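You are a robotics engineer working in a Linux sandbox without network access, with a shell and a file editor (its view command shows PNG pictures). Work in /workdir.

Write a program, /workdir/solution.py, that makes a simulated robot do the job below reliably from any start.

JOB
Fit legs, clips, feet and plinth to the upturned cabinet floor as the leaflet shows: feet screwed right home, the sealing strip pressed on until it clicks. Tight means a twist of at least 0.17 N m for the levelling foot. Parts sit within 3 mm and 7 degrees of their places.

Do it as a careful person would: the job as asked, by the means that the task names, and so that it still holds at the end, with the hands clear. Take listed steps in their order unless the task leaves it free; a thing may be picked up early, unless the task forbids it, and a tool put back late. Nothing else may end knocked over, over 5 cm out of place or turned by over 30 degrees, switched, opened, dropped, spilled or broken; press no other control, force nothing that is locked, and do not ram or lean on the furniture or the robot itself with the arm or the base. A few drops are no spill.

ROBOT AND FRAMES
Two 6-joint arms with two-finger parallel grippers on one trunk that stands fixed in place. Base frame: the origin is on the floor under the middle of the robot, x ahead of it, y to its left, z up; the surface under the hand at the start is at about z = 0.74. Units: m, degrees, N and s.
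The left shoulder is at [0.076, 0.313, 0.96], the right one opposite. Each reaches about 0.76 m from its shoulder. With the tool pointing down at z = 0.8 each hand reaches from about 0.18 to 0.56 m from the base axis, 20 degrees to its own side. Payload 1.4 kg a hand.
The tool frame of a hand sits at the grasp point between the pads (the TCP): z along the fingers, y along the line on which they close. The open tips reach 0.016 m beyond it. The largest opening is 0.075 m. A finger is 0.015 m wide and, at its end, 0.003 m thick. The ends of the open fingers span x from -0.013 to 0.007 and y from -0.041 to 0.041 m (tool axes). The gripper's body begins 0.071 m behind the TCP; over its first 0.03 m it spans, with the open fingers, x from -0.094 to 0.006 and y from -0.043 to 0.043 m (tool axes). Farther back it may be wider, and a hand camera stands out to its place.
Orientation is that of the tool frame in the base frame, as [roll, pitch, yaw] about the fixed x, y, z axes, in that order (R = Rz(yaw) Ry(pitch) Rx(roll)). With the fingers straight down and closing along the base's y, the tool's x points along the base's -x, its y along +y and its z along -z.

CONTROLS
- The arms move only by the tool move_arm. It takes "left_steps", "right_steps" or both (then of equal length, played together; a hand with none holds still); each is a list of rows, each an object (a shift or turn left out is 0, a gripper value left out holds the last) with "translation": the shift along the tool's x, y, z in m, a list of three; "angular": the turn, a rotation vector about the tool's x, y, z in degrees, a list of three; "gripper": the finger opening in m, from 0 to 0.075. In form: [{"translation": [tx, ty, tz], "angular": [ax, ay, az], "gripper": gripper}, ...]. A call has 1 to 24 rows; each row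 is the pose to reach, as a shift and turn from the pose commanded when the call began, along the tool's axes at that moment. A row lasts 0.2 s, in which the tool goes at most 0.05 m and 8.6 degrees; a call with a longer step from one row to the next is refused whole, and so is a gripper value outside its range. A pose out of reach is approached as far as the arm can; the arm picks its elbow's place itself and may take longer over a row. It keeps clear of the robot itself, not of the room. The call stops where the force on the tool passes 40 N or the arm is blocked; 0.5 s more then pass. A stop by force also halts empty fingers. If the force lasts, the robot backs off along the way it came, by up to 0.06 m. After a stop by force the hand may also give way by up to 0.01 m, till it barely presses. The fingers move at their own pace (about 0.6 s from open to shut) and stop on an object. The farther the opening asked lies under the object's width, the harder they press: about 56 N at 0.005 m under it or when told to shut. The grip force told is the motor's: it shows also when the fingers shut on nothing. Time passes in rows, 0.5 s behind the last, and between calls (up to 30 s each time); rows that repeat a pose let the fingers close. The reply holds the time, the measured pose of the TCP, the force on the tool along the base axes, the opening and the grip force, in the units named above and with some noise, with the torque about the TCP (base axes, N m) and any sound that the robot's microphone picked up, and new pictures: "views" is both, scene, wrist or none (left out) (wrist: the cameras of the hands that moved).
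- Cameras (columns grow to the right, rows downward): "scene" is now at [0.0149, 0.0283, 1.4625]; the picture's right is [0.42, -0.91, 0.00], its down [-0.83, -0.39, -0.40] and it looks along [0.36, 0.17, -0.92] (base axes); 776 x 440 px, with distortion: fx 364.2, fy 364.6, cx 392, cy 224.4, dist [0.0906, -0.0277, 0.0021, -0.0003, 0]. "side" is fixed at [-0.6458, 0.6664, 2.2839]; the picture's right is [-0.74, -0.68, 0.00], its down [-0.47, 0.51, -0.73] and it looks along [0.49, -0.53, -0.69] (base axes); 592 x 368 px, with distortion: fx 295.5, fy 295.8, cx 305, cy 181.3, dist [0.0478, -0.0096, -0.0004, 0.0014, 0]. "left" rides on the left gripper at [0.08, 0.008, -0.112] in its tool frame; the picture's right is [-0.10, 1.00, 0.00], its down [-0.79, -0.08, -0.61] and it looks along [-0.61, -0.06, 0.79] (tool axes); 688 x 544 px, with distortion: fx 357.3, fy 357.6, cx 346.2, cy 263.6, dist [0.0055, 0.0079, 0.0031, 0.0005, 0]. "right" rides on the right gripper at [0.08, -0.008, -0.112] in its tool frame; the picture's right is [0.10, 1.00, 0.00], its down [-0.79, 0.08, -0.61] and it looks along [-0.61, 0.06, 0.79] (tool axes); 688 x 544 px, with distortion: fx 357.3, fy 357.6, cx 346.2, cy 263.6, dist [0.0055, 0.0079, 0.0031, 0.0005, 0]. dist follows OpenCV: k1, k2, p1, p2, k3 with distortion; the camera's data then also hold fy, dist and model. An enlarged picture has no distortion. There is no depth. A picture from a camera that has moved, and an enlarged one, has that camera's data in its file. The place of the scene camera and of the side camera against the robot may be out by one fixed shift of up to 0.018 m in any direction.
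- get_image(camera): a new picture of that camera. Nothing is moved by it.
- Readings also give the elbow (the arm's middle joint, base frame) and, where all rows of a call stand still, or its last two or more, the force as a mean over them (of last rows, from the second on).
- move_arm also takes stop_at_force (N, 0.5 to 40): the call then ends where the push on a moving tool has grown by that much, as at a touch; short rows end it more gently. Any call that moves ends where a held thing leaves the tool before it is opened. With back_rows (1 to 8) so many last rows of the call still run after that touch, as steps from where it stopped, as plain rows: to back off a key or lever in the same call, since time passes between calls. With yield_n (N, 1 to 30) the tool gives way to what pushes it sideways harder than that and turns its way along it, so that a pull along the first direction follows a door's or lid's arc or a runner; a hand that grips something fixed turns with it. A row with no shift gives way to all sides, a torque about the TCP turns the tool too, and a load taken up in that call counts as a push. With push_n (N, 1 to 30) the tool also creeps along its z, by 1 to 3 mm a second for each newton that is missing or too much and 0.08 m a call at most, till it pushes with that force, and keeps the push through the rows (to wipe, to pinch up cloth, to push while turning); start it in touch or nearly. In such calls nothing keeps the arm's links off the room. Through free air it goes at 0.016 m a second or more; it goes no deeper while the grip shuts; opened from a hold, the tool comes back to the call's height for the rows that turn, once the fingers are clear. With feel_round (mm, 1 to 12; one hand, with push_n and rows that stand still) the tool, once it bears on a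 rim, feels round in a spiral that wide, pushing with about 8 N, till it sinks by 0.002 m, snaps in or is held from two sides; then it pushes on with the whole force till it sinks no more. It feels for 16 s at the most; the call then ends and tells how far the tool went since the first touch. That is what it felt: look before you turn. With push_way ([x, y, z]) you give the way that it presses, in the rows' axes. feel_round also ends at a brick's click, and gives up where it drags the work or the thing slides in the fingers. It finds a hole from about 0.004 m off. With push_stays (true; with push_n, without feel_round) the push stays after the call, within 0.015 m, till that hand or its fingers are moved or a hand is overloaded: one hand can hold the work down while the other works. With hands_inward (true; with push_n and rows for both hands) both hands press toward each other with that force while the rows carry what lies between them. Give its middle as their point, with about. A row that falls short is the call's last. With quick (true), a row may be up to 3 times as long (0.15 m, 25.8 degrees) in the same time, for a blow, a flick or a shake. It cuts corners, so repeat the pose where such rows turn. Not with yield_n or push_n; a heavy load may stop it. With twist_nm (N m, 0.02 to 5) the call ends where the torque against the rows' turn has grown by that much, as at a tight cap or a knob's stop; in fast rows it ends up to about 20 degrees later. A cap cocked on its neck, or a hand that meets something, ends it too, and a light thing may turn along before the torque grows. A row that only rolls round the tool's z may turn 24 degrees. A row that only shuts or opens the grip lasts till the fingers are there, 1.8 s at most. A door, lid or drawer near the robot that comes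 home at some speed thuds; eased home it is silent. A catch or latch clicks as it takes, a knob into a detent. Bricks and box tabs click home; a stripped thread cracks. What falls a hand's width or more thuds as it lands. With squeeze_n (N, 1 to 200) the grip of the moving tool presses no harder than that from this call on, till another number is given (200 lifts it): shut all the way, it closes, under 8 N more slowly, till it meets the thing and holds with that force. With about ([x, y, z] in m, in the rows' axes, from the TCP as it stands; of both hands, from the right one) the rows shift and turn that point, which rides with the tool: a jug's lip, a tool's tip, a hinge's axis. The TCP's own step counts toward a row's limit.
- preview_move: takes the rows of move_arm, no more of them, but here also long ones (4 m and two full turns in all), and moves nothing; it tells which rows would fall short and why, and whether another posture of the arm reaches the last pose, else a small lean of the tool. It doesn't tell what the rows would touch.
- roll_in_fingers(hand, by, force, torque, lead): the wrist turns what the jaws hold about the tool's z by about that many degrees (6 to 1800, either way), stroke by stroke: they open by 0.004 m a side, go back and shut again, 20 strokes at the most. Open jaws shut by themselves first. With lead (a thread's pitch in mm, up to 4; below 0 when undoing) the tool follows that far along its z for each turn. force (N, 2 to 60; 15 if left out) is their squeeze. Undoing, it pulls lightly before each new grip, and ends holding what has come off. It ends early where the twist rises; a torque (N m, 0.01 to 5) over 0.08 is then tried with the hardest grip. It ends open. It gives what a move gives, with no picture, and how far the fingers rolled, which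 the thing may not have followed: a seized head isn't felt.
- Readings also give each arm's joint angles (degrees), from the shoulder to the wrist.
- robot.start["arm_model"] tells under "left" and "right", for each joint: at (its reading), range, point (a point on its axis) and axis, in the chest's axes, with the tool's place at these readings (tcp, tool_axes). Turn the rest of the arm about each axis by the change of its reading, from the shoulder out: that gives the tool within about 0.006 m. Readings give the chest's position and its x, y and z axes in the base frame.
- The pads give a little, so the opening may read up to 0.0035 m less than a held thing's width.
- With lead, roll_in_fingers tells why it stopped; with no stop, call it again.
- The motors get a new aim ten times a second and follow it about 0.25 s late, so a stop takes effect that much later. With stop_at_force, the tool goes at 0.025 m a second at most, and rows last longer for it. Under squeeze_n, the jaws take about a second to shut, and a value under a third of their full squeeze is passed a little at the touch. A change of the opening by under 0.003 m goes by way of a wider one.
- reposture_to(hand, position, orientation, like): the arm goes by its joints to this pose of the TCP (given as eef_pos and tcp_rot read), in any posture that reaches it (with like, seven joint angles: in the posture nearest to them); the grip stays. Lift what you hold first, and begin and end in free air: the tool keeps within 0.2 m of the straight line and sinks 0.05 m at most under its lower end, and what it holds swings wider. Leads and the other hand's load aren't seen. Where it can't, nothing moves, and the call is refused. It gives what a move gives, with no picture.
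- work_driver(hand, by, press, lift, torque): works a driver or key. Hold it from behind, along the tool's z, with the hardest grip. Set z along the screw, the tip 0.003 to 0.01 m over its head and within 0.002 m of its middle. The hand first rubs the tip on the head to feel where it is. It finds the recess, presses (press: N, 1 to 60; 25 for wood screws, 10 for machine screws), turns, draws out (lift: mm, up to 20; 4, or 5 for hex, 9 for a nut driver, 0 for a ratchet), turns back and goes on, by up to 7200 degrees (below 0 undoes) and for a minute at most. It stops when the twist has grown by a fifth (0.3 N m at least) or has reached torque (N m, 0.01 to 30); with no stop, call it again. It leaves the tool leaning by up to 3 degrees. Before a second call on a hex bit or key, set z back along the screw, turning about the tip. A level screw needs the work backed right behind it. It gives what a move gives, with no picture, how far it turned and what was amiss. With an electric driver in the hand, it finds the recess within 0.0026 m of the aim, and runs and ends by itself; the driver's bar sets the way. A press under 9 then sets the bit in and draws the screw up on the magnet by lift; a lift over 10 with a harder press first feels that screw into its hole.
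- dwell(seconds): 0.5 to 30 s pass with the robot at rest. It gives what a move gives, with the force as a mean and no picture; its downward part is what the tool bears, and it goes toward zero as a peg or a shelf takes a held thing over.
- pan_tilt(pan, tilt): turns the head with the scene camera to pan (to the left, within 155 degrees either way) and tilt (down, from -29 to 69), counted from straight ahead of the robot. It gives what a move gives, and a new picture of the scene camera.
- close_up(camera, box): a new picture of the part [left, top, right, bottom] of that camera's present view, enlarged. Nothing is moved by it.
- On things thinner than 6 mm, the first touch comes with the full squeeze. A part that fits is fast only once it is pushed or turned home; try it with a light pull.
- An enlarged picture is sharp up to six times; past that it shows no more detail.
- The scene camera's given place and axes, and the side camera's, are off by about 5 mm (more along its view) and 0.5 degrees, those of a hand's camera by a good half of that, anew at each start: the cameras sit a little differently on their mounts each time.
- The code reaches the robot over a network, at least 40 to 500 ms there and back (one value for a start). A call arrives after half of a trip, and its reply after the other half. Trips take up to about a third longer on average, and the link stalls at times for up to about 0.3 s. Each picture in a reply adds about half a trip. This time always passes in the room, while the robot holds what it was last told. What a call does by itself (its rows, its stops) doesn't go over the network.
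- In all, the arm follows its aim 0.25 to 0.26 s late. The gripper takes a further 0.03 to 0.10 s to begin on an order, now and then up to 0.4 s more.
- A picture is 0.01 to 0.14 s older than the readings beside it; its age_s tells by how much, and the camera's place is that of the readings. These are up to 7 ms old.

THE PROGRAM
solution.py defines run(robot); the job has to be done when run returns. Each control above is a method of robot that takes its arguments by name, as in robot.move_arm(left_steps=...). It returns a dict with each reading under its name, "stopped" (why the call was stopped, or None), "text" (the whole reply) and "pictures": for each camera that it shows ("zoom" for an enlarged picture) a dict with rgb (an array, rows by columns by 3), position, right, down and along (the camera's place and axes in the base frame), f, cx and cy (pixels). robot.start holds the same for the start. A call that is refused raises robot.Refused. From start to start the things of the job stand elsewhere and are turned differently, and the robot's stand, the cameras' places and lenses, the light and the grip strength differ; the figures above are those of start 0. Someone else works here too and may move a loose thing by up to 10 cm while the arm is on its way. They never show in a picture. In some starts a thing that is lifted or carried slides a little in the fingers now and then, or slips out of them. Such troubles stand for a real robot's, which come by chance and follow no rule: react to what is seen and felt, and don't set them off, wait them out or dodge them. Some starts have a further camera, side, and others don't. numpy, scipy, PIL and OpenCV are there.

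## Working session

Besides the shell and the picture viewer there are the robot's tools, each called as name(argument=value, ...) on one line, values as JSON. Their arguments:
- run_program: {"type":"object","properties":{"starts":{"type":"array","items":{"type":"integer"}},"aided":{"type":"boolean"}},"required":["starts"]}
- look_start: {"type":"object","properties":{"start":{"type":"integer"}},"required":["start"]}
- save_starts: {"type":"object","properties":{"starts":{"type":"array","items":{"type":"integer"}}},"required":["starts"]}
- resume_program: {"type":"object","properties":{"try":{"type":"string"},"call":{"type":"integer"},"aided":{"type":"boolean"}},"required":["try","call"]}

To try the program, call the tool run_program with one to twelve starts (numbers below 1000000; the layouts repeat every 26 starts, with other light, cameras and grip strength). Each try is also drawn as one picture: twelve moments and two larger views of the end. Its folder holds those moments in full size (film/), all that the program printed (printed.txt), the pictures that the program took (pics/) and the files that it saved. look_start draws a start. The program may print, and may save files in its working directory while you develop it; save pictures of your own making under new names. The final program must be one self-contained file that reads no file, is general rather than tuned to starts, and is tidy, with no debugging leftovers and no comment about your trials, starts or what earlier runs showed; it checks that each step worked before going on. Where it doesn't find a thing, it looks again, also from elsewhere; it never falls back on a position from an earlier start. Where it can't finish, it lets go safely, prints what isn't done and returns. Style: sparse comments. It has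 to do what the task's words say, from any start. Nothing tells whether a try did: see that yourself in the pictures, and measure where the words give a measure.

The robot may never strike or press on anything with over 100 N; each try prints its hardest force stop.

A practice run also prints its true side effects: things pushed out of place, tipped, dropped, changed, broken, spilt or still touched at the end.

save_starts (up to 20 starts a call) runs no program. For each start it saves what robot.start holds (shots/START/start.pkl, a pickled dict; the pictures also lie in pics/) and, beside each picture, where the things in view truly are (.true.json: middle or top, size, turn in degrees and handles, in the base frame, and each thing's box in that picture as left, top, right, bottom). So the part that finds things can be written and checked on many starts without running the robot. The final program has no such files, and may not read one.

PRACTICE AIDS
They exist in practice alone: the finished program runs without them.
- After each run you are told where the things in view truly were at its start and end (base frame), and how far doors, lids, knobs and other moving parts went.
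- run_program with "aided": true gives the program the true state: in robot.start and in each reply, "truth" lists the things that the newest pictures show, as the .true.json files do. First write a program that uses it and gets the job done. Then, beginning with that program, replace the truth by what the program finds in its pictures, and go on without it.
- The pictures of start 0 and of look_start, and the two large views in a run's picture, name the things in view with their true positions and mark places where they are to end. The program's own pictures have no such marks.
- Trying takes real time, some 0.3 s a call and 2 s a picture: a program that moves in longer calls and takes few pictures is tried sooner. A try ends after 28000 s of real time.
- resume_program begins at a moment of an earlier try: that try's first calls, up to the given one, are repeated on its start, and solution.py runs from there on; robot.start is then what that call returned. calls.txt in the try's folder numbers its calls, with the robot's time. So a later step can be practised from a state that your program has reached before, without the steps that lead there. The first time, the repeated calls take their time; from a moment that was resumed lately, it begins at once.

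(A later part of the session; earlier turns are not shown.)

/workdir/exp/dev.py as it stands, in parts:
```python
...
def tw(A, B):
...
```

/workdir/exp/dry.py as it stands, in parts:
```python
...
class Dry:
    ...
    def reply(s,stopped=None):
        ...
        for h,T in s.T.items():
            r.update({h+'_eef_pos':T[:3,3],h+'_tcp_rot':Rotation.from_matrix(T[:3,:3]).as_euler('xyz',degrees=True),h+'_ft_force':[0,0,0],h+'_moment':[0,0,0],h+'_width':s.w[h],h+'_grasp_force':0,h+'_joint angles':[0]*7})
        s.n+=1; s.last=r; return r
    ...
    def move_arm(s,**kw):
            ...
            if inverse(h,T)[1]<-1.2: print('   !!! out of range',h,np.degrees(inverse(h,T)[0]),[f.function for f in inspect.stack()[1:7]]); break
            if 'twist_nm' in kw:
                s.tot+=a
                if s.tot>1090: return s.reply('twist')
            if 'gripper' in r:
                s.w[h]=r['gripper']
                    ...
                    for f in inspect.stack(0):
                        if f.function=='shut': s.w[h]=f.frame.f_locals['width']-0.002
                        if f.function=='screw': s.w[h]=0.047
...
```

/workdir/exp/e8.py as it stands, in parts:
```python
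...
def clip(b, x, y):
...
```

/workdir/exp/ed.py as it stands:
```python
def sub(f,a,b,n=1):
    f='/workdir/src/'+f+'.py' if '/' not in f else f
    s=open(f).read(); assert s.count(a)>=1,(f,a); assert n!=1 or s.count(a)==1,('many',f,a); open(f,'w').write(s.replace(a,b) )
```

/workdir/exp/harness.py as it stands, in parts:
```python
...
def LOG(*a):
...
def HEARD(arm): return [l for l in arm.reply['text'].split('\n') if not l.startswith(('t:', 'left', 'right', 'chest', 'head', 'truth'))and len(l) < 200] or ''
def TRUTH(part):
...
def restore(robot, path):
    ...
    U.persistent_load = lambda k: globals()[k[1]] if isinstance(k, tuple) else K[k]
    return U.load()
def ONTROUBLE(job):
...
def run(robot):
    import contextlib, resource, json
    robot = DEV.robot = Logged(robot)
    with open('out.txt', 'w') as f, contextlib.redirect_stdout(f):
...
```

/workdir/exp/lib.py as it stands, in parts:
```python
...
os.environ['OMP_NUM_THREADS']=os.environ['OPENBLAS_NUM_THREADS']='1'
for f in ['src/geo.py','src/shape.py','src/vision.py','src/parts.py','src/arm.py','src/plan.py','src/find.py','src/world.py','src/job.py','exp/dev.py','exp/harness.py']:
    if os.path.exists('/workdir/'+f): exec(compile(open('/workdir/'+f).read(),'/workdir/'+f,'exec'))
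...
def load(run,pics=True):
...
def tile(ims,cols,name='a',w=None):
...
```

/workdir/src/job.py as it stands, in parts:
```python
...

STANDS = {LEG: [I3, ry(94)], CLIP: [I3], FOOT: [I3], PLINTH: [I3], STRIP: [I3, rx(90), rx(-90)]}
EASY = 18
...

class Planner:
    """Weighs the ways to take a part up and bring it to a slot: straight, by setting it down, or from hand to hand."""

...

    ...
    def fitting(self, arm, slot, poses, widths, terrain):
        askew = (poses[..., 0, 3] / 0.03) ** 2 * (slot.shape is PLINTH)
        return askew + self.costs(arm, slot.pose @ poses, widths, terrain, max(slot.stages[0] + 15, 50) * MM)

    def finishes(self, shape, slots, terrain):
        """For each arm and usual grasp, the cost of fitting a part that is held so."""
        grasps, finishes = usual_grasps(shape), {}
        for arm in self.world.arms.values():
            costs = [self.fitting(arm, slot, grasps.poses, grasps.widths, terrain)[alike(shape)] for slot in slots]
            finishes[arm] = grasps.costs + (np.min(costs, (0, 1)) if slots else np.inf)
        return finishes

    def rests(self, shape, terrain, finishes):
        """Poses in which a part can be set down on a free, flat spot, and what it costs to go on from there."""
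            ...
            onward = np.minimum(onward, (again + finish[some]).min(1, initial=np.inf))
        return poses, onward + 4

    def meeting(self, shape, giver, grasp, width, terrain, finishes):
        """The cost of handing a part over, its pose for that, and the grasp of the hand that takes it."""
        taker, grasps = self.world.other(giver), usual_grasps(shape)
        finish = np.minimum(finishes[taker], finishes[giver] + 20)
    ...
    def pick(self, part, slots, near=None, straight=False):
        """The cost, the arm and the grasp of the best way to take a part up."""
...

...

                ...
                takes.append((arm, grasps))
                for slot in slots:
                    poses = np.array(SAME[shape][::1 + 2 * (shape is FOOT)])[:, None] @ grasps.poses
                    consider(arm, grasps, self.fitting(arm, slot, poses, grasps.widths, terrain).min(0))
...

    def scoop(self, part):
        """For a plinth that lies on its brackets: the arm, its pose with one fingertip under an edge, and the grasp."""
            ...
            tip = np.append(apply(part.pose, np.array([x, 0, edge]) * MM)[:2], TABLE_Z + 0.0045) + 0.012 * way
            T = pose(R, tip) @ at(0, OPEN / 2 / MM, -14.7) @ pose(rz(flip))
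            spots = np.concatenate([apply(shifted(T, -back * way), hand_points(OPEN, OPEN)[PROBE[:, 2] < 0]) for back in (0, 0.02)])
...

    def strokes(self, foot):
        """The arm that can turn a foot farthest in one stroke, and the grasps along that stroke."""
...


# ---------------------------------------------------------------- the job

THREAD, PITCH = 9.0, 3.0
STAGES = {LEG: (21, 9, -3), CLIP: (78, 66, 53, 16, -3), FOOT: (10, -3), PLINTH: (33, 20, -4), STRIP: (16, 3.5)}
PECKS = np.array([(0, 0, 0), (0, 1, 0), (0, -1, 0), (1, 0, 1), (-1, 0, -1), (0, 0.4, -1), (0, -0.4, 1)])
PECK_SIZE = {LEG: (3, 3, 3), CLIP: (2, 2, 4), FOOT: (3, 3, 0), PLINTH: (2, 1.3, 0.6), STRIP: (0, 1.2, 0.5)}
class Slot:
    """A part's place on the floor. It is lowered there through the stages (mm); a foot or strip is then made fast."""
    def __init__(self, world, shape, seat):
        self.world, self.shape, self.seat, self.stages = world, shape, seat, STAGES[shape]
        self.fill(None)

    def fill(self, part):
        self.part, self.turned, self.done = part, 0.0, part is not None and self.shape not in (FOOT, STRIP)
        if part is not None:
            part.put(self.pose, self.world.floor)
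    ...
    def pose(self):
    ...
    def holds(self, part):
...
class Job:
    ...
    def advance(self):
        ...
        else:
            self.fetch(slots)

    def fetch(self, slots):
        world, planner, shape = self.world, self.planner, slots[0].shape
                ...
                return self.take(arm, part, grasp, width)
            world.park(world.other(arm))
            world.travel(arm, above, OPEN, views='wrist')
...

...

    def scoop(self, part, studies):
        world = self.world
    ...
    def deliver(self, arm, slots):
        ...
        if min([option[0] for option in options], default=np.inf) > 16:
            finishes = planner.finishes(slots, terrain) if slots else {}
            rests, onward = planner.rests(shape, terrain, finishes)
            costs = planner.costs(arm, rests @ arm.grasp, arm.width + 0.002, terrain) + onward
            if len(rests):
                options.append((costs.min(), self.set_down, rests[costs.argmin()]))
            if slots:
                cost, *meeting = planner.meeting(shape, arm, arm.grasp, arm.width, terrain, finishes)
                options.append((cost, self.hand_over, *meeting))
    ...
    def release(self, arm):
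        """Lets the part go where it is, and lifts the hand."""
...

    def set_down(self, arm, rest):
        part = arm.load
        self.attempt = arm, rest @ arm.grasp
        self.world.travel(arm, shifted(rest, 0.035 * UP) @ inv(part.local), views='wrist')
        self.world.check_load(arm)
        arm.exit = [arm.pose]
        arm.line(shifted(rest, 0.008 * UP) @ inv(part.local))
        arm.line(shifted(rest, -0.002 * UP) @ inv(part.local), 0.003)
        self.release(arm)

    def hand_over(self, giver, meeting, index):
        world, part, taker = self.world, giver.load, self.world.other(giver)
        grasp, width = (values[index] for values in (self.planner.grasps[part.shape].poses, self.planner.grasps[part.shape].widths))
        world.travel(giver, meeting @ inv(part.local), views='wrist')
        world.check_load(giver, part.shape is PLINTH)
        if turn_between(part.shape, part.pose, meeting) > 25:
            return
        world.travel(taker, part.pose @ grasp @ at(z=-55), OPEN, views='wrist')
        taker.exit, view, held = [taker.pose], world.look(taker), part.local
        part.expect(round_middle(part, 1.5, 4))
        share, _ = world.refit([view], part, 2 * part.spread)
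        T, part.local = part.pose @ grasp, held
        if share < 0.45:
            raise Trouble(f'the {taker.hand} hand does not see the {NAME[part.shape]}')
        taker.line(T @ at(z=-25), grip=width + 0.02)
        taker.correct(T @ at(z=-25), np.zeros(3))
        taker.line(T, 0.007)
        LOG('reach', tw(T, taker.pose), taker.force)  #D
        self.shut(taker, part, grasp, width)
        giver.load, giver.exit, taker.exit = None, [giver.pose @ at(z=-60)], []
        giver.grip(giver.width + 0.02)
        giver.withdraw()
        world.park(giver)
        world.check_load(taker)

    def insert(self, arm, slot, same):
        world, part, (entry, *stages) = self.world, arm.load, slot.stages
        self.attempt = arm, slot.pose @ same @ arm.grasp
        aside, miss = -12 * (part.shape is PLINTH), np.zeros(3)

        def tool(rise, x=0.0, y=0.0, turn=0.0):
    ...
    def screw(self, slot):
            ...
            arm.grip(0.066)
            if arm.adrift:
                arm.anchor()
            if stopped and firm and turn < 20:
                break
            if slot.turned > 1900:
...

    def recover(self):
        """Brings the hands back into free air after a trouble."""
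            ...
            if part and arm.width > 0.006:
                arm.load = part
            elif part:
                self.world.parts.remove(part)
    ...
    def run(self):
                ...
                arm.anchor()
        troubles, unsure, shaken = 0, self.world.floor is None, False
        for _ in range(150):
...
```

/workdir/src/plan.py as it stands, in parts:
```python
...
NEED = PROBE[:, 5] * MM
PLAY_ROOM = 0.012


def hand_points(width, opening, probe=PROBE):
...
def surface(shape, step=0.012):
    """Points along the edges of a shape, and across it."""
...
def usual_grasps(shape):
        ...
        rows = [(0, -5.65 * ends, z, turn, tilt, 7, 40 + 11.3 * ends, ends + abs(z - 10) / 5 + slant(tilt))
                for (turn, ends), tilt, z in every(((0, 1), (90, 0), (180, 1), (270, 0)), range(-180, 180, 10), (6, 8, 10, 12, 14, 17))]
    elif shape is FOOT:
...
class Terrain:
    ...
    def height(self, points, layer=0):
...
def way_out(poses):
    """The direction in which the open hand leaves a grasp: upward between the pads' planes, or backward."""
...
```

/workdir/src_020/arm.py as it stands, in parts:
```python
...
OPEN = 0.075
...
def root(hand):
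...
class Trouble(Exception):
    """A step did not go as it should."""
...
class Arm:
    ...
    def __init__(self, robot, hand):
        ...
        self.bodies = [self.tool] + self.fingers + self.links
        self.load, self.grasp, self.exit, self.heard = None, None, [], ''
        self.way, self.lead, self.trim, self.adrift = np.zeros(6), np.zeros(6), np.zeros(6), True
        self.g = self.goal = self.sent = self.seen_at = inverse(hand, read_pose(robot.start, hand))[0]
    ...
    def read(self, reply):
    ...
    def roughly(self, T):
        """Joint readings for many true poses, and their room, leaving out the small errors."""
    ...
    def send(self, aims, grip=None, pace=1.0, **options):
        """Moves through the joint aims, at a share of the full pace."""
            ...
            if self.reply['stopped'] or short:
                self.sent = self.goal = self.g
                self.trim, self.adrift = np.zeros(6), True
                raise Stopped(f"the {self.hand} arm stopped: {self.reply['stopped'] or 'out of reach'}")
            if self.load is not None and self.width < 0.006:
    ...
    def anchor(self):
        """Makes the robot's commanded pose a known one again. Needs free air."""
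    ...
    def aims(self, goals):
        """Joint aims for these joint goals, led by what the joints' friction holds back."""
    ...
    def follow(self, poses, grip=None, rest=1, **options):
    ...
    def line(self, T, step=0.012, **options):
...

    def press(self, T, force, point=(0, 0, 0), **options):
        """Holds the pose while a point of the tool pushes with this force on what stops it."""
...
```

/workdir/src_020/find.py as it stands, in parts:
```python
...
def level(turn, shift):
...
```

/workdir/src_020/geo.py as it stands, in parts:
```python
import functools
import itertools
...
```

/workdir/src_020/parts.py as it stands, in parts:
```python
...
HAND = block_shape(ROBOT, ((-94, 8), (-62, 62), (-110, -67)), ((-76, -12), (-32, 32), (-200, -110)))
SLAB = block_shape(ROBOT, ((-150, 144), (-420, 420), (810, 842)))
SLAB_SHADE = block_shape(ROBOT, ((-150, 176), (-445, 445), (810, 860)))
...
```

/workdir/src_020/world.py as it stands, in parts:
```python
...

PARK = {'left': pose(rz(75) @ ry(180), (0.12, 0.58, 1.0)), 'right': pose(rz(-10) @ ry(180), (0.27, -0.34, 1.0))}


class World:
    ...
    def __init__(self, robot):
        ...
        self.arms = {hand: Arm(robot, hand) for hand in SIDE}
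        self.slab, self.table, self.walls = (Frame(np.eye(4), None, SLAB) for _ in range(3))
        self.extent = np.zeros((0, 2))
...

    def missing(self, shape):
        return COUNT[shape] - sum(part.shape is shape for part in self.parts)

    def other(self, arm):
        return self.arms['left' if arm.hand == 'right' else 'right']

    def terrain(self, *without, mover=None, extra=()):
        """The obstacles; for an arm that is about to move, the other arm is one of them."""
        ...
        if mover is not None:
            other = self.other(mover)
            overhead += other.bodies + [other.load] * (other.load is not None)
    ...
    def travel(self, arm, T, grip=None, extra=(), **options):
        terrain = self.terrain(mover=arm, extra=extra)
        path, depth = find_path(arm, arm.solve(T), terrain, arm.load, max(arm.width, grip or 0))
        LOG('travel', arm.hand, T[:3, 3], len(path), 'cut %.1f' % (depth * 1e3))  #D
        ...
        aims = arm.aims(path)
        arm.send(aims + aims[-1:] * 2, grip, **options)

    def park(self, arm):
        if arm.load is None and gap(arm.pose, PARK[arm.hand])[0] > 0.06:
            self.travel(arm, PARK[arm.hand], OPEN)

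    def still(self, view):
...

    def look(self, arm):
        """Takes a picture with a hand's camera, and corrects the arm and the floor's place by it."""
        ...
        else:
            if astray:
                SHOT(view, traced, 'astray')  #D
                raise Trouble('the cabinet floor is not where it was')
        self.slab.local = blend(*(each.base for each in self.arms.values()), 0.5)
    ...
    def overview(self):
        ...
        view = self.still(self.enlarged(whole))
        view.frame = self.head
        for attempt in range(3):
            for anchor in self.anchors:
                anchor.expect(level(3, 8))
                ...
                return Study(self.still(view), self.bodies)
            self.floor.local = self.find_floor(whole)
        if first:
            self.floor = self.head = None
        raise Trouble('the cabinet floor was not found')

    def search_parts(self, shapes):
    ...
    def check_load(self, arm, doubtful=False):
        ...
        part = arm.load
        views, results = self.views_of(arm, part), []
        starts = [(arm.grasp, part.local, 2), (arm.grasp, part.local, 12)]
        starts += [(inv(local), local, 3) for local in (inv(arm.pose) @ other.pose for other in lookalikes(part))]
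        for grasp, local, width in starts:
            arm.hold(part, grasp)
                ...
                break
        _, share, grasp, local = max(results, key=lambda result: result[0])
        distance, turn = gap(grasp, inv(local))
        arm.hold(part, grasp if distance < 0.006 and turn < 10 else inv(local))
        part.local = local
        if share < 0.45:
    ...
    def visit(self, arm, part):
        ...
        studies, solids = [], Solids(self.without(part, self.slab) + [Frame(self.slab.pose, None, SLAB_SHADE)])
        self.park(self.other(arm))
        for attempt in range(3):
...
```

```bash
cd /workdir && python3 - <<'EOF'
exec(open('/workdir/exp/ed.py').read())
# ---- arm
sub('arm','''        self.load, self.grasp, self.exit, self.heard = None, None, [], \'\'
''','''        self.load, self.grasp, self.mishaps, self.exit, self.heard, self.partner = None, None, 0, [], '', None
''')
sub('arm','''                self.sent = self.goal = self.g
                self.trim, self.adrift = np.zeros(6), True
                raise Stopped''','''                self.partner.read(self.reply)
                for arm in (self, self.partner):
                    arm.sent, arm.goal, arm.trim, arm.adrift = arm.g, arm.g, np.zeros(6), True
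                raise Stopped''')
sub('arm','''    def press(self''','''    def steer(self, poses, point=(0, 0, 0)):
        """Creeps through poses in free air, so that the joints keep their way while it trims. Returns the last miss."""
        for T in poses:
            self.line(T, 0.006)
            miss = self.correct(T, point)
        return miss

    def press(self''')
sub('parts','''SLAB = block_shape(ROBOT, ((-150, 144), (-420, 420), (810, 842)))''','''SLAB = block_shape(ROBOT, ((-150, 144), (-420, 420), (810, 842)), *(((0, 120), (y, y + 120), (842, 1010)) for y in (-360, 240)))''')
# ---- world
sub('world','''(0.27, -0.34, 1.0))}
''','''(0.27, -0.34, 1.0))}
LADEN_PARK = {'left': pose(rz(20) @ ry(180), (0.32, 0.54, 1.02)), 'right': pose(rz(-10) @ ry(180), (0.36, -0.34, 1.02))}
''')
sub('world','''        self.slab, self.table, self.walls = (''','''        self.arms['left'].partner, self.arms['right'].partner = self.arms['right'], self.arms['left']
        self.slab, self.table, self.walls = (''')
sub('world','''    def other(self, arm):
        return self.arms['left' if arm.hand == 'right' else 'right']

''','')
sub('world','other = self.other(mover)','other = mover.partner')
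sub('world','self.park(self.other(arm))','self.park(arm.partner)')
sub('world','''        terrain = self.terrain(mover=arm, extra=extra)
''','''        if arm.adrift:
            arm.anchor()
        terrain = self.terrain(mover=arm, extra=extra)
''')
sub('world','arm.send(aims + aims[-1:] * 2, grip, **options)','arm.send(aims + aims[-1:] * 2, grip, 1.0 if arm.load is None else 0.65, **options)')
sub('world','''        if arm.load is None and gap(arm.pose, PARK[arm.hand])[0] > 0.06:
            self.travel(arm, PARK[arm.hand], OPEN)
''','''        T, grip = (PARK[arm.hand], OPEN) if arm.load is None else (LADEN_PARK[arm.hand], None)
        if gap(arm.pose, T)[0] > 0.06:
            self.travel(arm, T, grip)
''')
sub('world','    def look(self, arm):','    def look(self, arm, again=True):')
sub('world','''        else:
            if astray:
''','''        else:
            if again and count >= 40:
                return self.look(arm, False)
            if astray:
''')
sub('world','''        view.frame = self.head
        for attempt in range(3):
''','''        view.frame, known = self.head, [(frame, frame.local) for frame in [self.head] + self.anchors]
        for attempt in range(3):
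''')
sub('world','''            self.floor.local = self.find_floor(whole)
        if first:
''','''            self.floor.local = self.find_floor(whole)
        for frame, local in known:
            frame.local = local
        if first:
''')
sub('world','''        starts += [(inv(local), local, 3) for local in (inv(arm.pose) @ other.pose for other in lookalikes(part))]
''','''        others = [other.pose for other in lookalikes(part)]
        others += [shifted(part.pose, -slide * way_out(arm.pose)) for slide in (0.012, 0.024, 0.036)]
        starts += [(inv(T) @ arm.pose, inv(arm.pose) @ T, 4) for T in others]
''')
sub('world','''        distance, turn = gap(grasp, inv(local))
''','''        distance, turn = gap(grasp, inv(local))
        arm.mishaps += 2 * (share < 0.45 or np.linalg.norm(part.middle - apply(arm.pose @ local, part.shape.middle)) > 1)
''')
sub('world','''        arm.mishaps += 2 * (share < 0.45 or np.linalg.norm(part.middle - apply(arm.pose @ local, part.shape.middle)) > 1)
''','''        arm.mishaps += 2 * (np.linalg.norm(apply(local, part.shape.middle) - middle) > 0.016)
''')
sub('world','''        views, results = self.views_of(arm, part), []
''','''        views, results, middle = self.views_of(arm, part), [], apply(inv(arm.grasp), part.shape.middle)
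''')
sub('world','''        _, share, grasp, local = max(results, key=lambda result: result[0])
''','''        _, share, grasp, local = max(results, key=lambda result: result[0])
        if share < 0.45:
            grasp, local = starts[0][:2]
''')
# ---- job
sub('job','self.world.other(giver), usual','giver.partner, usual')
s=open('src/job.py').read()
a=s.index('    def strokes(self'); b=s.index('# ---------------------------------------------------------------- the job')
s=s[:a]+'''    def stroke(self, foot):
        """The arm that can turn a foot farthest in one stroke, its grasp at the start, and the stroke's angle."""
        terrain, options = self.world.terrain(foot), []
        for arm, tilt in itertools.product(self.world.arms.values(), range(-60, 61, 10)):
            grasps = np.array([at(z=24) @ pose(rz(-turn) @ ry(180 - tilt)) @ at(z=-3) for turn in range(0, 360, 6)])
            tools = pose(None, foot.pose[:3, 3]) @ grasps
            good = np.tile((self.costs(arm, tools, 0.055, terrain, 0.04) < 11) & (arm.roughly(tools)[1] > 7), 2)
            for first, grasp in enumerate(grasps):
                span = 6 * (np.append(good[first:first + 40], False).argmin() - 1)
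                options.append((span * (1 - abs(tilt) / 200), arm, grasp, span))
        _, arm, grasp, span = max(options, key=lambda option: option[0])
        if span < 30:
            raise Trouble('no hand can turn the foot')
        return arm, grasp, span


'''+s[b:]
a=s.index('    def fetch(self'); b=s.index('    def scoop(self, part, studies)')
s=s[:a]+'''    def fetch(self, parts, slots):
        """Takes up the handiest of these parts, or else a part that is in its way."""
        world, planner, shape = self.world, self.planner, parts[0].shape
        for straight in (True, False):
            (cost, arm, _), part = min(((planner.pick(part, slots, straight=straight), part) for part in parts),
                                       key=lambda plan: plan[0][0])
            if cost <= EASY or on_brackets(part):
                break
        if not np.isfinite(cost):
            arm = min(world.arms.values(), key=lambda arm: np.linalg.norm(part.middle - root(arm.hand)))
        LOG('FETCH', NAME[shape], part.middle, arm.hand, 'cost %.1f' % cost, TRUTH(part))  #D
        studies, near = world.visit(arm, part), None
        if on_brackets(part):
            return self.scoop(part, studies)
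        for _ in range(6):
            cost, arm, grasp = planner.pick(part, slots, near)
            if not np.isfinite(cost):
                neighbours = world.neighbours(part, 0.08)
                if not slots or not neighbours:
                    raise Trouble(f'no way to take up the {NAME[shape]}')
                return self.fetch([neighbours[DICE.integers(len(neighbours))]], [])
            T = part.pose @ grasp.starts
            above, self.attempt = shifted(T, 0.05 * way_out(T)), (arm, T)
            distance, turn = gap(arm.pose, above)
            LOG('plan', arm.hand, 'cost %.1f' % cost, 'grasp', grasp.poses[:3, 3] * 1e3, 'w %.0f/%.0f' % (grasp.widths * 1e3, grasp.openings * 1e3), 'tilt in part %.0f world %.0f' % (angle(grasp.poses[:3, 2], -UP), angle(above[:3, 2], -UP)), 'gap %.0f %.0f' % (distance * 1e3, turn))  #D
            if near is arm and distance < 0.025 and turn < 25:
                return self.take(arm, part, grasp)
            world.park(arm.partner)
            world.travel(arm, above, OPEN, views='wrist')
            world.examine(arm, part, studies)
            near = arm
        raise Trouble(f'the {NAME[shape]} does not hold still')

    def take(self, arm, part, grasp):
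        T = part.pose @ grasp.starts
        above, *steps = (shifted(T, rise * MM * way_out(T)) for rise in (50, 33, 28, 23))
        arm.line(above, grip=grasp.openings, rest=0)
        arm.exit = [above]
        arm.steer(steps, TIP)
        arm.line(T, 0.006)
        LOG('at', tw(T, arm.pose), arm.force)  #D
        if np.linalg.norm(arm.pose[:3, 3] - T[:3, 3]) > 0.006:
            raise Trouble(f'the fingers did not get round the {NAME[part.shape]}')
        self.shut(arm, part, grasp)
        spots = apply(part.pose, surface(part.shape))
        buried = (self.world.terrain().height(spots, 2) - spots[:, 2]).max()
        arm.exit = [shifted(arm.pose, np.clip(buried + 0.015, 0.045, 0.1) * UP)]
        for slot in self.slots:
            if slot.shape is part.shape is PLINTH and gap(part.pose, slot.pose)[0] < 0.04:
                arm.exit = [pose(part.pose[:3, :3], apply(slot.pose, spot * MM)) @ grasp.poses for spot in slot.way_in]
        arm.withdraw(views='wrist')
        self.world.check_load(arm)

    def shut(self, arm, part, grasp):
        arm.grip(0.0)
        LOG('shut %.1f of %.1f' % (arm.width * 1e3, grasp.widths * 1e3), arm.grip_force, arm.force)  #D
        low, high = (0.018, grasp.openings - MM) if part.shape is LEG else (grasp.widths - 0.005, grasp.widths + 0.004)
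        if not low < arm.width < high:
            raise Trouble(f'the fingers did not shut on the {NAME[part.shape]} as they should')
        arm.hold(part, grasp.poses)

'''+s[b:]
a=s.index('    def set_down(self'); b=s.index('    def recover(self')
s=s[:a]+'''    def set_down(self, arm, rest):
        part, self.attempt = arm.load, (arm, rest @ arm.grasp)
        self.world.travel(arm, shifted(rest, 0.045 * UP) @ inv(part.local), views='wrist')
        try:
            self.world.check_load(arm)
        except Trouble:
            arm.exit = [arm.pose]
            with contextlib.suppress(Stopped):
                arm.line(shifted(rest, -0.01 * UP) @ inv(part.local), 0.003, stop_at_force=7)
        else:
            arm.exit = [arm.pose]
            arm.line(shifted(rest, 0.008 * UP) @ inv(part.local))
            arm.line(shifted(rest, -0.002 * UP) @ inv(part.local), 0.003)
        self.release(arm)

    def hand_over(self, giver, meeting, grasp):
        world, part, taker = self.world, giver.load, giver.partner
        world.travel(giver, meeting @ inv(part.local), views='wrist')
        world.check_load(giver, part.shape is PLINTH)
        if turn_between(part.shape, part.pose, meeting) > 25 or giver.mishaps > 1:
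            return
        world.travel(taker, part.pose @ grasp.poses @ at(z=-55), OPEN, views='wrist')
        taker.exit, view, held = [taker.pose], world.look(taker), part.local
        part.expect(round_middle(part, 1.5, 4))
        share, _ = world.refit([view], part, 2 * part.spread)
        T, part.local = part.pose @ grasp.poses, held
        if share < 0.45:
            raise Trouble(f'the {taker.hand} hand does not see the {NAME[part.shape]}')
        taker.line(T @ at(z=-35), grip=grasp.widths + 0.02, rest=0)
        taker.steer([T @ at(z=-30), T @ at(z=-25)], TIP)
        taker.line(T, 0.007)
        LOG('reach', tw(T, taker.pose), taker.force)  #D
        self.shut(taker, part, grasp)
        giver.load, giver.exit, taker.exit = None, [giver.pose @ at(z=-60)], []
        giver.grip(giver.width + 0.02)
        giver.withdraw()
        world.park(giver)
        world.check_load(taker)

    def insert(self, arm, slot, same):
        """Brings the part over its slot, looks twice, lowers it and lets go, and looks again."""
        world, part = self.world, arm.load
        self.attempt = arm, slot.pose @ same @ arm.grasp

        def tool(x, y, rise, turn=0.0):
            return slot.pose @ at(x, y, rise) @ pose(rz(turn)) @ same @ inv(part.local)

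        hovers = [tool(*slot.way_in[0])]
        if part.shape is LEG:
            around = np.array([tool(*slot.way_in[0] + rz(turn) @ [55, 0, 0]) for turn in range(0, 360, 45)])
            hovers += list(around[self.planner.costs(arm, around, arm.width, world.terrain(), 0.02) < 12])
        world.travel(arm, max(hovers, key=lambda T: world.clearness(arm, part, T)), views='wrist')
        world.check_load(arm, part.shape is PLINTH)
        if gap(part.pose @ inv(same), slot.pose)[1] > 12 or arm.mishaps > 1:
            return
        arm.exit = [tool(*spot) for spot in slot.way_in]
        for T in arm.exit[:-1]:
            arm.line(T, 0.008, rest=0)
        arm.line(arm.exit[-1], 0.005, views='wrist')
        if part.shape is LEG:
            world.look(arm)
        else:
            world.check_load(arm)
        arm.heard = ''
        self.lower(arm, slot, tool, apply(part.local @ inv(same), np.zeros(3)))
        clicked = 'snap' in arm.heard
        self.release(arm)
        views = world.views_of(arm, part)
        part.put(slot.pose @ same)
        part.expect(spreads(1.5, (0.8, 0.8, 5)) if part.shape is not LEG else spreads(1, (0.5, 0.5, 1.5)))
        share, _ = world.refit(views, part, spreads(2, (2, 2, 6)))
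        if share < 0.45 or not slot.holds(part):
            raise Trouble(f'the {NAME[part.shape]} is not in its place')
        slot.fill(part)
        slot.clicked, slot.free_turn = clicked, FREE_TURN
        LOG('FITTED', NAME[part.shape], TRUTH(part))  #D

    def lower(self, arm, slot, tool, point):
        """Lowers the part stage by stage; where it stands on a rim, it tries again a little to the side."""
        shape, aim = slot.shape, np.zeros(3)
        for stage, (clear, rise) in enumerate(zip(slot.stages, slot.stages[1:])):
            for x, y, turn in aim + PECKS * PECK_SIZE[shape]:
                for _ in range(2 * (stage == 0 or (aim != (x, y, turn)).any())):
                    miss = arm.steer([tool(x, y, clear + steps * slot.step, turn) for steps in (3, 2, 1, 0)], point)
                    LOG('  entry', miss * 1e3, 'F', arm.force)  #D
                    free = arm.force[2]
                    if np.linalg.norm(miss[:2]) < 1.3 * MM:
                        break
                arm.line(tool(x, y, rise, turn), 0.003)
                place = apply(inv(slot.pose) @ arm.pose, point) / MM
                LOG('  stage', rise, np.array([x, y, turn]), place, 'F', arm.force, 'M', arm.moment, HEARD(arm))  #D
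                if rise < 0:
                    sunk = place[2] < (3 if shape is FOOT else 5)
                else:
                    sunk = place[2] < rise + 5 and (arm.force[2] < free + 9 or shape is PLINTH)
                if sunk:
                    aim = np.array([x, y, turn])
                    break
            else:
                raise Trouble(f'the {NAME[shape]} does not go in')
        if abs(place[1]) > 3.5 and shape in (PLINTH, STRIP):
            raise Trouble(f'the {NAME[shape]} went down beside its place')

    def screw(self, slot):
        """Turns a foot in strokes, the last bit in small steps, until the twist shows that it is tight."""
        world, foot, wary, tight = self.world, slot.part, False, False
        arm, grasp, span = self.planner.stroke(foot)
        LOG('SCREW', arm.hand, span, 'tilt %.0f' % angle(grasp[:3, 2], -UP))  #D

        def tool(turn, press=1.2):
            return pose(rz(-turn), foot.pose[:3, 3] - (press + PITCH * turn / 360) * MM * UP) @ grasp

        self.attempt = arm, tool(0)
        world.park(arm.partner)
        world.travel(arm, tool(0, -35), 0.066, views='wrist')
        world.look(arm)
        while not tight:
            arm.exit = [tool(0, -40)]
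            arm.line(tool(0, 0), 0.008, views='wrist')
            world.look(arm)
            arm.settle(tool(0, 0), within=MM)
            arm.grip(0.0)
            if not 0.043 < arm.width < 0.052:
                raise Trouble('the fingers did not shut on the foot as they should')
            start, brisk = arm.pose, 0 if wary else int(np.clip(slot.free_turn - slot.turned, 0, span))
            try:
                arm.follow([tool(turn) for turn in range(0, brisk + 1, 6)], **({'twist_nm': 0.22} if brisk else {}))
                for turn in range(brisk + 3, span + 1, 3):
                    arm.follow([tool(turn)])
                    if tight := arm.moment[2] > TIGHT:
                        break
                wary = False
            except Stopped:
                wary = True
            turn = (20 - heading((arm.pose @ inv(start))[:3, 0])) % 360 - 20
            slot.turned += turn
            LOG('  stroke %.0f total %.0f' % (turn, slot.turned), 'w %.1f' % (arm.width * 1e3), 'F', arm.force, 'M', arm.moment, arm.reply['stopped'], HEARD(arm))  #D
            foot.local = slot.seat @ at(z=max(THREAD - PITCH * slot.turned / 360, 0))
            arm.exit = [shifted(arm.pose, 0.04 * UP)]
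            arm.grip(0.066)
            if arm.adrift:
                arm.anchor()
            if slot.turned > 2 * FREE_TURN and not tight:
                slot.turned = slot.free_turn = 0
                raise Trouble('the foot does not go down its thread')
            world.floor.spread = world.floor.spread + level(*((2, 4) if wary or tight else (0.3, 0.7)))
            if not tight:
                arm.follow([tool(back, -PITCH * back / 360) for back in np.arange(max(turn, 0), -1, -6)], rest=0)
        arm.withdraw(views='wrist')
        view, foot.local = world.look(arm), slot.seat
        foot.expect(spreads(1, (0.5, 0.5, 4)))
        share, _ = world.refit([view], foot, spreads(1, (1, 1, 4)))
        if share < 0.45 or foot.local[2, 3] - slot.seat[2, 3] > 0.0025:
            raise Trouble('the foot is not right home')
        foot.local, slot.done = slot.seat, True
        LOG('TIGHT', TRUTH(foot))  #D

    def click(self, slot):
        """Presses the strip on with shut fingers, in the middle and toward its ends."""
        world, terrain, heights = self.world, self.world.terrain(), []
        for x in (0, -90, 90):
            tools = np.array([slot.pose @ at(x, 0, 14) @ pose(rz(turn) @ ry(180 - tilt)) @ pose(None, -TIP)
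                              for turn in range(0, 360, 15) for tilt in (0, -15, 15, -30, 30)])
            costs = {arm: self.planner.costs(arm, pose(None, 0.012 * UP) @ tools, 0.0, terrain) + 20 * (1 + tools[:, 2, 2])
                     for arm in world.arms.values()}
            arm = min(costs, key=lambda arm: costs[arm].min())
            T = tools[costs[arm].argmin()]
            self.attempt, arm.heard = (arm, T), ''
            world.park(arm.partner)
            world.travel(arm, shifted(T, 0.03 * UP), 0.0, views='wrist')
            world.look(arm)
            arm.exit = [shifted(T, 0.03 * UP)]
            arm.steer([shifted(T, rise * MM * UP) for rise in (18, 13, 8)], TIP)
            arm.line(T, 0.003)
            for force in (10, 18, 26, 32):
                arm.press(T, -force * UP, TIP)
                LOG('  press', x, force, tw(T, arm.pose), 'F', arm.force, HEARD(arm))  #D
                slot.clicked |= 'snap' in arm.heard
                if slot.clicked and force > 15:
                    break
            heights.append((apply(arm.pose, TIP) - apply(T, TIP))[2])
            arm.line(T)
            arm.withdraw()
        slot.done = slot.clicked or max(heights) < 0.5 * MM
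        if not slot.done:
            raise Trouble('the sealing strip does not click')

'''+s[b:]
open('src/job.py','w').write(s)
sub('job','world.park(world.other(arm))','world.park(arm.partner)',0)
sub('job','''THREAD, PITCH = 9.0, 3.0
STAGES = {LEG: (21, 9, -3), CLIP: (78, 66, 53, 16, -3), FOOT: (10, -3), PLINTH: (33, 20, -4), STRIP: (16, 3.5)}''',
'''THREAD, PITCH, FREE_TURN, TIGHT = 9.0, 3.0, 1000, 0.45
STAGES = {LEG: (20.5, 8, -3), CLIP: (77, 64, 50, 38, 27, 13, -3), FOOT: (9.5, -3), PLINTH: (31.5, 19, 8, -4), STRIP: (14.5, -2)}''')
sub('job','''        self.fill(None)

    def fill(self, part):
        self.part, self.turned, self.done = part, 0.0, part is not None and self.shape not in (FOOT, STRIP)
''','''        # The plinth's brackets have to come in under the feet.
        self.step, aside = (2, -12) if shape is PLINTH else (3, 0)
        top = self.stages[0] + 3 * self.step
        self.way_in = np.array([(0, 2 * aside, self.stages[0] + 18), (0, aside, top + 1), (0, 0, top)])
        self.fill(None)

    def fill(self, part):
        self.part, self.done = part, part is not None and self.shape not in (FOOT, STRIP)
        self.turned, self.free_turn, self.clicked = 0.0, 0, False
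''')
sub('job','max(slot.stages[0] + 15, 50) * MM','max(slot.way_in[0, 2], 50) * MM')
sub('job','''        else:
            self.fetch(slots)
''','''        elif self.world.loose(shape):
            for arm in self.world.arms.values():
                arm.mishaps = 0
            self.fetch(self.world.loose(shape), slots)
        else:
            raise Trouble(f'no {NAME[shape]} is to be seen')
''')
sub('job','''        for slot in slots:
            costs = planner.fitting(arm, slot, same @ arm.grasp''','''        for slot in slots * (arm.mishaps < 2):
            costs = planner.fitting(arm, slot, same @ arm.grasp''')
sub('job','''            finishes = planner.finishes(slots, terrain) if slots else {}
''','''            finishes = planner.finishes(shape, slots, terrain)
''')
sub('job','''arm.width + 0.002, terrain) + onward
            if len(rests):''','''arm.width + 0.002, terrain) + onward
            costs += (4 + 10 * arm.mishaps) * np.linalg.norm(rests[:, :3, 3] - part.pose[:3, 3], axis=1)
            if len(rests):''')
sub('job','''            if slots:
                cost, *meeting''','''            if slots and arm.mishaps < 2:
                cost, *meeting''')
sub('job','''                arm.load = part
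''','''                arm.load, arm.mishaps = part, arm.mishaps + 1
''')
sub('job','''        return poses, onward + 4
''','''        for part in self.world.loose():
            onward += 5 * np.exp(-(np.linalg.norm(apply(poses, shape.middle) - part.middle, axis=-1) / 0.07) ** 2)
        return poses, onward + 4
''')
sub('job','apply(poses, shape.middle) - part.middle','poses[:, :3, 3] - part.middle')
sub('job','''class Planner:''','''def on_brackets(part):
    return part.shape is PLINTH and part.pose[2, 1] < -0.8


class Planner:''')
sub('job','''        for arm in self.world.arms.values():
            if arm.adrift:
                arm.anchor()
        troubles''','''        troubles''')
sub('world','''    def missing(self''','''    def neighbours(self, part, within):
        spots = apply(part.pose, surface(part.shape))
        return [other for other in self.loose() if other is not part and Solids([other]).distance(spots, 1.0).min() < within]

    def missing(self''')
sub('plan','''PLAY_ROOM = 0.012
''','''PLAY_ROOM = 0.012
TIP = np.array([0, 0, 0.0147])
''')
sub('job',"@ at(0, OPEN / 2 / MM, -14.7) @","@ pose(None, [0, OPEN / 2, 0] - TIP) @")
sub('geo','import functools','import contextlib\nimport functools')
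sub('exp/harness.py','''    return U.load()''','''    job = U.load(); A = job.world.arms
    if not hasattr(A['left'], 'partner'):
        A['left'].partner, A['right'].partner = A['right'], A['left']; A['left'].mishaps = A['right'].mishaps = 0
        for s in job.slots:
            n = Slot(job.world, s.shape, s.seat); s.stages, s.step, s.way_in, s.free_turn, s.clicked = n.stages, n.step, n.way_in, FREE_TURN, False
    return job''')
sub('exp/dry.py',"f.frame.f_locals['width']-0.002","f.frame.f_locals['grasp'].widths-0.002")
sub('exp/dry.py','''            if 'twist_nm' in kw:
                s.tot+=a
                if s.tot>1090: return s.reply('twist')
''','''            if s.w[h]==0.047: s.tot+=a
''')
sub('exp/dry.py',"h+'_moment':[0,0,0]","h+'_moment':[0,0,0.6*(s.tot>1090)]")
EOF
grep -n "other(" src/*.py; sed -n '/def deliver/,/def set_down/p' src/job.py; python3 exp/dry.py 019_start1 2>&1 | grep -v "travel\|stage\|entry\|stroke\|press" | cut -c1-170 | head -70
```

```text
    def deliver(self, arm, slots):
        world, planner, part = self.world, self.planner, arm.load
        terrain, shape = world.terrain(), part.shape
        world.park(arm.partner)
        slots = [slot for slot in slots if slot.shape is shape and slot.part is None]
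        same, options = np.array(SAME[shape]), []
        for slot in slots * (arm.mishaps < 2):
            costs = planner.fitting(arm, slot, same @ arm.grasp, arm.width + 0.002, terrain)
            options.append((costs.min(), self.insert, slot, same[costs.argmin()]))
        if min([option[0] for option in options], default=np.inf) > 16:
            finishes = planner.finishes(shape, slots, terrain)
            rests, onward = planner.rests(shape, terrain, finishes)
            costs = planner.costs(arm, rests @ arm.grasp, arm.width + 0.002, terrain) + onward
            costs += (4 + 10 * arm.mishaps) * np.linalg.norm(rests[:, :3, 3] - part.pose[:3, 3], axis=1)
            if len(rests):
                options.append((costs.min(), self.set_down, rests[costs.argmin()]))
            if slots and arm.mishaps < 2:
                cost, *meeting = planner.meeting(shape, arm, arm.grasp, arm.width, terrain, finishes)
                options.append((cost, self.hand_over, *meeting))
        cost, action, *how = min(options, key=lambda option: option[0], default=(np.inf, None))
        LOG('DELIVER', NAME[shape], arm.hand, [(o[1].__name__, round(float(o[0]), 1)) for o in options])  #D
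        if not np.isfinite(cost):
            raise Trouble(f'no place for the {NAME[shape]}')
        action(arm, *how)

    def release(self, arm):
        """Lets the part go where it is, and lifts the hand."""
        part, arm.load, T = arm.load, None, arm.pose
        part.put(part.pose)
        arm.exit, arm.trim = [shifted(T, 0.055 * way_out(T))], np.zeros(6)
        arm.follow([T])
        arm.grip(arm.width + PLAY_ROOM + 0.003)
        arm.withdraw(views='wrist')

    def set_down(self, arm, rest):
[0 0] FETCH leg [ 0.59 -0.06  0.8 ] right cost 9.3 truth: none
[1 3] plan right cost 9.3 grasp [-0.25  0.43 66.87] w 28/40 tilt in part 30 world 31 gap 68 97
[2 7] plan right cost 5.4 grasp [-0.25  0.43 66.87] w 28/40 tilt in part 30 world 31 gap 3 1
[7 12] at [ 0.29 -0.14 -0.69  0.09  0.06 -0.03] [0 0 0]
[8 13] shut 25.8 of 27.8 0 [0 0 0]
[9 15] DELIVER leg right [('insert', inf), ('insert', 4.9), ('insert', inf), ('insert', inf)]
[22 31] FITTED leg truth: none
[22 31] FETCH leg [0.58 0.47 0.76] left cost 28.9 truth: none
[27 48] plan left cost 28.8 grasp [-9.35 -0.33 24.58] w 31/45 tilt in part 109 world 15 gap 30 38
[28 49] plan left cost 27.0 grasp [-9.53  0.67 33.03] w 32/50 tilt in part 115 world 22 gap 12 9
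[33 55] at [-0.29 -0.33 -0.71 -0.9   1.86  0.22] [0 0 0]
[34 56] shut 30.0 of 32.0 0 [0 0 0]
[35 58] DELIVER leg left [('insert', inf), ('insert', inf), ('insert', inf), ('set_down', 65.5), ('hand_over', 22.8)]
[41 69] reach [ 0.14 -0.34  0.32 -0.01  0.05  0.05] [0 0 0]
[42 70] shut 25.8 of 27.8 0 [0 0 0]
[45 78] DELIVER leg right [('insert', 9.3), ('insert', inf), ('insert', 8.2)]
[58 95] FITTED leg truth: none
[58 95] FETCH leg [0.73 0.41 0.76] left cost 33.8 truth: none
[64 116] plan left cost 33.7 grasp [-6.46  0.68  1.65] w 24/43 tilt in part 136 world 43 gap 35 79
[65 119] plan left cost 29.9 grasp [-6.46  0.68  1.65] w 24/43 tilt in part 136 world 43 gap 2 1
[70 125] at [-0.34 -0.07 -0.46  0.03 -0.09 -0.01] [0 0 0]
[71 126] shut 22.3 of 24.3 0 [0 0 0]
[72 127] DELIVER leg left [('insert', inf), ('insert', inf), ('set_down', 68.0), ('hand_over', 19.0)]
[79 142] reach [-0.15 -0.35  0.3   0.04  0.05 -0.01] [0 0 0]
[80 142] shut 25.8 of 27.8 0 [0 0 0]
[83 150] DELIVER leg right [('insert', 8.9), ('insert', inf)]
[96 168] FITTED leg truth: none
[96 168] FETCH leg [ 0.42 -0.01  0.75] right cost 36.7 truth: none
[99 177] plan right cost 36.8 grasp [-12.08   8.77   7.38] w 31/43 tilt in part 94 world 10 gap 83 85
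[100 180] plan right cost 32.8 grasp [-12.08   8.77   7.38] w 31/43 tilt in part 94 world 10 gap 3 1
[105 185] at [ 0.2  -0.33  0.44  0.07  0.06 -0.01] [0 0 0]
[106 186] shut 28.9 of 30.9 0 [0 0 0]
[107 188] DELIVER leg right [('insert', inf), ('set_down', 66.8), ('hand_over', 10.2)]
[113 201] reach [ 0.32 -0.22  0.34 -0.04  0.08 -0.02] [0 0 0]
[114 202] shut 25.8 of 27.8 0 [0 0 0]
[117 208] DELIVER leg left [('insert', 1.5)]
[131 228] FITTED leg truth: none
[131 228] FETCH clip [0.39 0.35 0.76] left cost 17.0 truth: none
[132 231] plan left cost 16.8 grasp [ 0.  0. 24.] w 40/52 tilt in part 0 world 1 gap 39 131
[133 235] plan left cost 13.4 grasp [ 0.    1.22 18.89] w 40/52 tilt in part 10 world 10 gap 4 10
[138 241] at [ 0.29 -0.34  0.44  0.07  0.07 -0.07] [0 0 0]
[139 242] shut 38.0 of 40.0 0 [0 0 0]
[140 244] DELIVER clip left [('insert', inf), ('insert', inf), ('set_down', 19.3), ('hand_over', 27.7)]
[146 254] FETCH clip [0.4  0.4  0.76] left cost 13.8 truth: none
[147 258] plan left cost 13.8 grasp [-3.5  -5.65 23.06] w 51/63 tilt in part 30 world 30 gap 12 26
[148 260] plan left cost 10.0 grasp [-3.5  -5.65 23.06] w 51/63 tilt in part 30 world 30 gap 2 1
[153 265] at [ 0.32 -0.22  0.44  0.04  0.07 -0.09] [0 0 0]
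[154 266] shut 49.3 of 51.3 0 [0 0 0]
[155 268] DELIVER clip left [('insert', 8.9), ('insert', 10.3)]
[173 294] FITTED clip truth: none
[173 294] FETCH clip [ 0.41 -0.14  0.76] right cost 21.2 truth: none
[176 302] plan right cost 21.2 grasp [-0.   -9.7  26.09] w 40/60 tilt in part 10 world 12 gap 18 106
[177 306] plan right cost 17.3 grasp [-0.   -9.7  26.09] w 40/60 tilt in part 10 world 12 gap 2 1
[182 311] at [ 0.23 -0.38 -0.45  0.06  0.06 -0.05] [0 0 0]
[183 312] shut 38.0 of 40.0 0 [0 0 0]
[184 314] DELIVER clip right [('insert', 10.9)]
[201 339] FITTED clip truth: none
[201 339] FETCH foot [0.3  0.23 0.75] left cost 2.6 truth: none
[203 346] plan left cost 2.6 grasp [-0.39 -0.67 26.9 ] w 49/61 tilt in part 15 world 14 gap 46 45
[204 348] plan left cost -1.3 grasp [-0.39 -0.67 26.9 ] w 49/61 tilt in part 15 world 14 gap 2 1
[209 353] at [ 0.26 -0.42 -0.4   0.06  0.06 -0.15] [0 0 0]
[210 354] shut 47.0 of 49.0 0 [0 0 0]
[211 356] DELIVER foot left [('insert', 1.1), ('insert', 2.9), ('insert', inf), ('insert', inf)]
[223 372] FITTED foot truth: none
[223 372] SCREW left 228 tilt 0
[289 496] TIGHT truth: none
[289 496] FETCH foot [0.3  0.47 0.76] left cost 3.6 truth: none
[292 504] plan left cost 3.6 grasp [-2.51 -0.67 25.5 ] w 49/61 tilt in part 60 world 17 gap 74 50
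[293 506] plan left cost -0.3 grasp [-2.51 -0.67 25.5 ] w 49/61 tilt in part 60 world 17 gap 2 1
[298 512] at [ 0.06 -0.51 -0.73  0.09 -0.04 -0.05] [0 0 0]
```

```bash
cd /workdir && python3 - <<'EOF'
exec(open('/workdir/exp/ed.py').read())
sub('job',"STANDS = {LEG: [I3, ry(94)], CLIP: [I3], FOOT: [I3], PLINTH: [I3], STRIP: [I3, rx(90), rx(-90)]}",
"STANDS = {LEG: [I3, I3] + [ry(94) @ rz(turn) for turn in SQUARE], CLIP: [I3, ry(180)], FOOT: [I3], PLINTH: [I3],\n          STRIP: [I3, rx(90), rx(-90)]}")
sub('plan',"(6, 8, 10, 12, 14, 17)","(3, 6, 8, 10, 12, 14, 17)")
EOF
cat > tools/dryall.sh <<'EOF'
#!/bin/bash
cd /workdir; for r in "$@"; do echo $r; done | xargs -P2 -I{} sh -c 'python3 exp/dry.py {} q 2>&1 | sed "s/  */ /g" | cut -c1-150 > out/dry_{}.txt'
for r in "$@"; do cat out/dry_$r.txt | grep -v "SCREW\|All parts\|FETCH" ; done
EOF
chmod +x tools/dryall.sh; time tools/dryall.sh 020_start{0,2,5,15,18,25} 019_start{1,3} 018_start11
```

```text
Traceback (most recent call last):
 File "/workdir/exp/dry.py", line 1, in <module>
 exec(open('/workdir/exp/lib.py').read())
 ~~~~^^^^^^^^^^^^^^^^^^^^^^^^^^^^^^^^^^^^
 File "<string>", line 4, in <module>
 File "/workdir/src/job.py", line 5, in <module>
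 STANDS = {LEG: [I3, I3] + [ry(94) @ rz(turn) for turn in SQUARE], CLIP: [I3, ry(180)], FOOT: [I3], PLINTH: [I3],
 ^^^^^^
NameError: name 'SQUARE' is not defined
Traceback (most recent call last):
 File "/workdir/exp/dry.py", line 1, in <module>
 exec(open('/workdir/exp/lib.py').read())
 ~~~~^^^^^^^^^^^^^^^^^^^^^^^^^^^^^^^^^^^^
 File "<string>", line 4, in <module>
 File "/workdir/src/job.py", line 5, in <module>
 STANDS = {LEG: [I3, I3] + [ry(94) @ rz(turn) for turn in SQUARE], CLIP: [I3, ry(180)], FOOT: [I3], PLINTH: [I3],
 ^^^^^^
NameError: name 'SQUARE' is not defined
Traceback (most recent call last):
 File "/workdir/exp/dry.py", line 1, in <module>
 exec(open('/workdir/exp/lib.py').read())
 ~~~~^^^^^^^^^^^^^^^^^^^^^^^^^^^^^^^^^^^^
 File "<string>", line 4, in <module>
 File "/workdir/src/job.py", line 5, in <module>
 STANDS = {LEG: [I3, I3] + [ry(94) @ rz(turn) for turn in SQUARE], CLIP: [I3, ry(180)], FOOT: [I3], PLINTH: [I3],
 ^^^^^^
NameError: name 'SQUARE' is not defined
Traceback (most recent call last):
 File "/workdir/exp/dry.py", line 1, in <module>
 exec(open('/workdir/exp/lib.py').read())
 ~~~~^^^^^^^^^^^^^^^^^^^^^^^^^^^^^^^^^^^^
 File "<string>", line 4, in <module>
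 File "/workdir/src/job.py", line 5, in <module>
 STANDS = {LEG: [I3, I3] + [ry(94) @ rz(turn) for turn in SQUARE], CLIP: [I3, ry(180)], FOOT: [I3], PLINTH: [I3],
 ^^^^^^
NameError: name 'SQUARE' is not defined
Traceback (most recent call last):
 File "/workdir/exp/dry.py", line 1, in <module>
 exec(open('/workdir/exp/lib.py').read())
 ~~~~^^^^^^^^^^^^^^^^^^^^^^^^^^^^^^^^^^^^
 File "<string>", line 4, in <module>
 File "/workdir/src/job.py", line 5, in <module>
 STANDS = {LEG: [I3, I3] + [ry(94) @ rz(turn) for turn in SQUARE], CLIP: [I3, ry(180)], FOOT: [I3], PLINTH: [I3],
 ^^^^^^
NameError: name 'SQUARE' is not defined
Traceback (most recent call last):
 File "/workdir/exp/dry.py", line 1, in <module>
 exec(open('/workdir/exp/lib.py').read())
 ~~~~^^^^^^^^^^^^^^^^^^^^^^^^^^^^^^^^^^^^
 File "<string>", line 4, in <module>
 File "/workdir/src/job.py", line 5, in <module>
 STANDS = {LEG: [I3, I3] + [ry(94) @ rz(turn) for turn in SQUARE], CLIP: [I3, ry(180)], FOOT: [I3], PLINTH: [I3],
 ^^^^^^
NameError: name 'SQUARE' is not defined
Traceback (most recent call last):
 File "/workdir/exp/dry.py", line 1, in <module>
 exec(open('/workdir/exp/lib.py').read())
 ~~~~^^^^^^^^^^^^^^^^^^^^^^^^^^^^^^^^^^^^
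 File "<string>", line 4, in <module>
 File "/workdir/src/job.py", line 5, in <module>
 STANDS = {LEG: [I3, I3] + [ry(94) @ rz(turn) for turn in SQUARE], CLIP: [I3, ry(180)], FOOT: [I3], PLINTH: [I3],
 ^^^^^^
NameError: name 'SQUARE' is not defined
Traceback (most recent call last):
 File "/workdir/exp/dry.py", line 1, in <module>
 exec(open('/workdir/exp/lib.py').read())
 ~~~~^^^^^^^^^^^^^^^^^^^^^^^^^^^^^^^^^^^^
 File "<string>", line 4, in <module>
 File "/workdir/src/job.py", line 5, in <module>
 STANDS = {LEG: [I3, I3] + [ry(94) @ rz(turn) for turn in SQUARE], CLIP: [I3, ry(180)], FOOT: [I3], PLINTH: [I3],
 ^^^^^^
NameError: name 'SQUARE' is not defined
Traceback (most recent call last):
 File "/workdir/exp/dry.py", line 1, in <module>
 exec(open('/workdir/exp/lib.py').read())
 ~~~~^^^^^^^^^^^^^^^^^^^^^^^^^^^^^^^^^^^^
 File "<string>", line 4, in <module>
 File "/workdir/src/job.py", line 5, in <module>
 STANDS = {LEG: [I3, I3] + [ry(94) @ rz(turn) for turn in SQUARE], CLIP: [I3, ry(180)], FOOT: [I3], PLINTH: [I3],
 ^^^^^^
NameError: name 'SQUARE' is not defined
real	0m2.087s
user	0m3.293s
sys	0m0.355s
```

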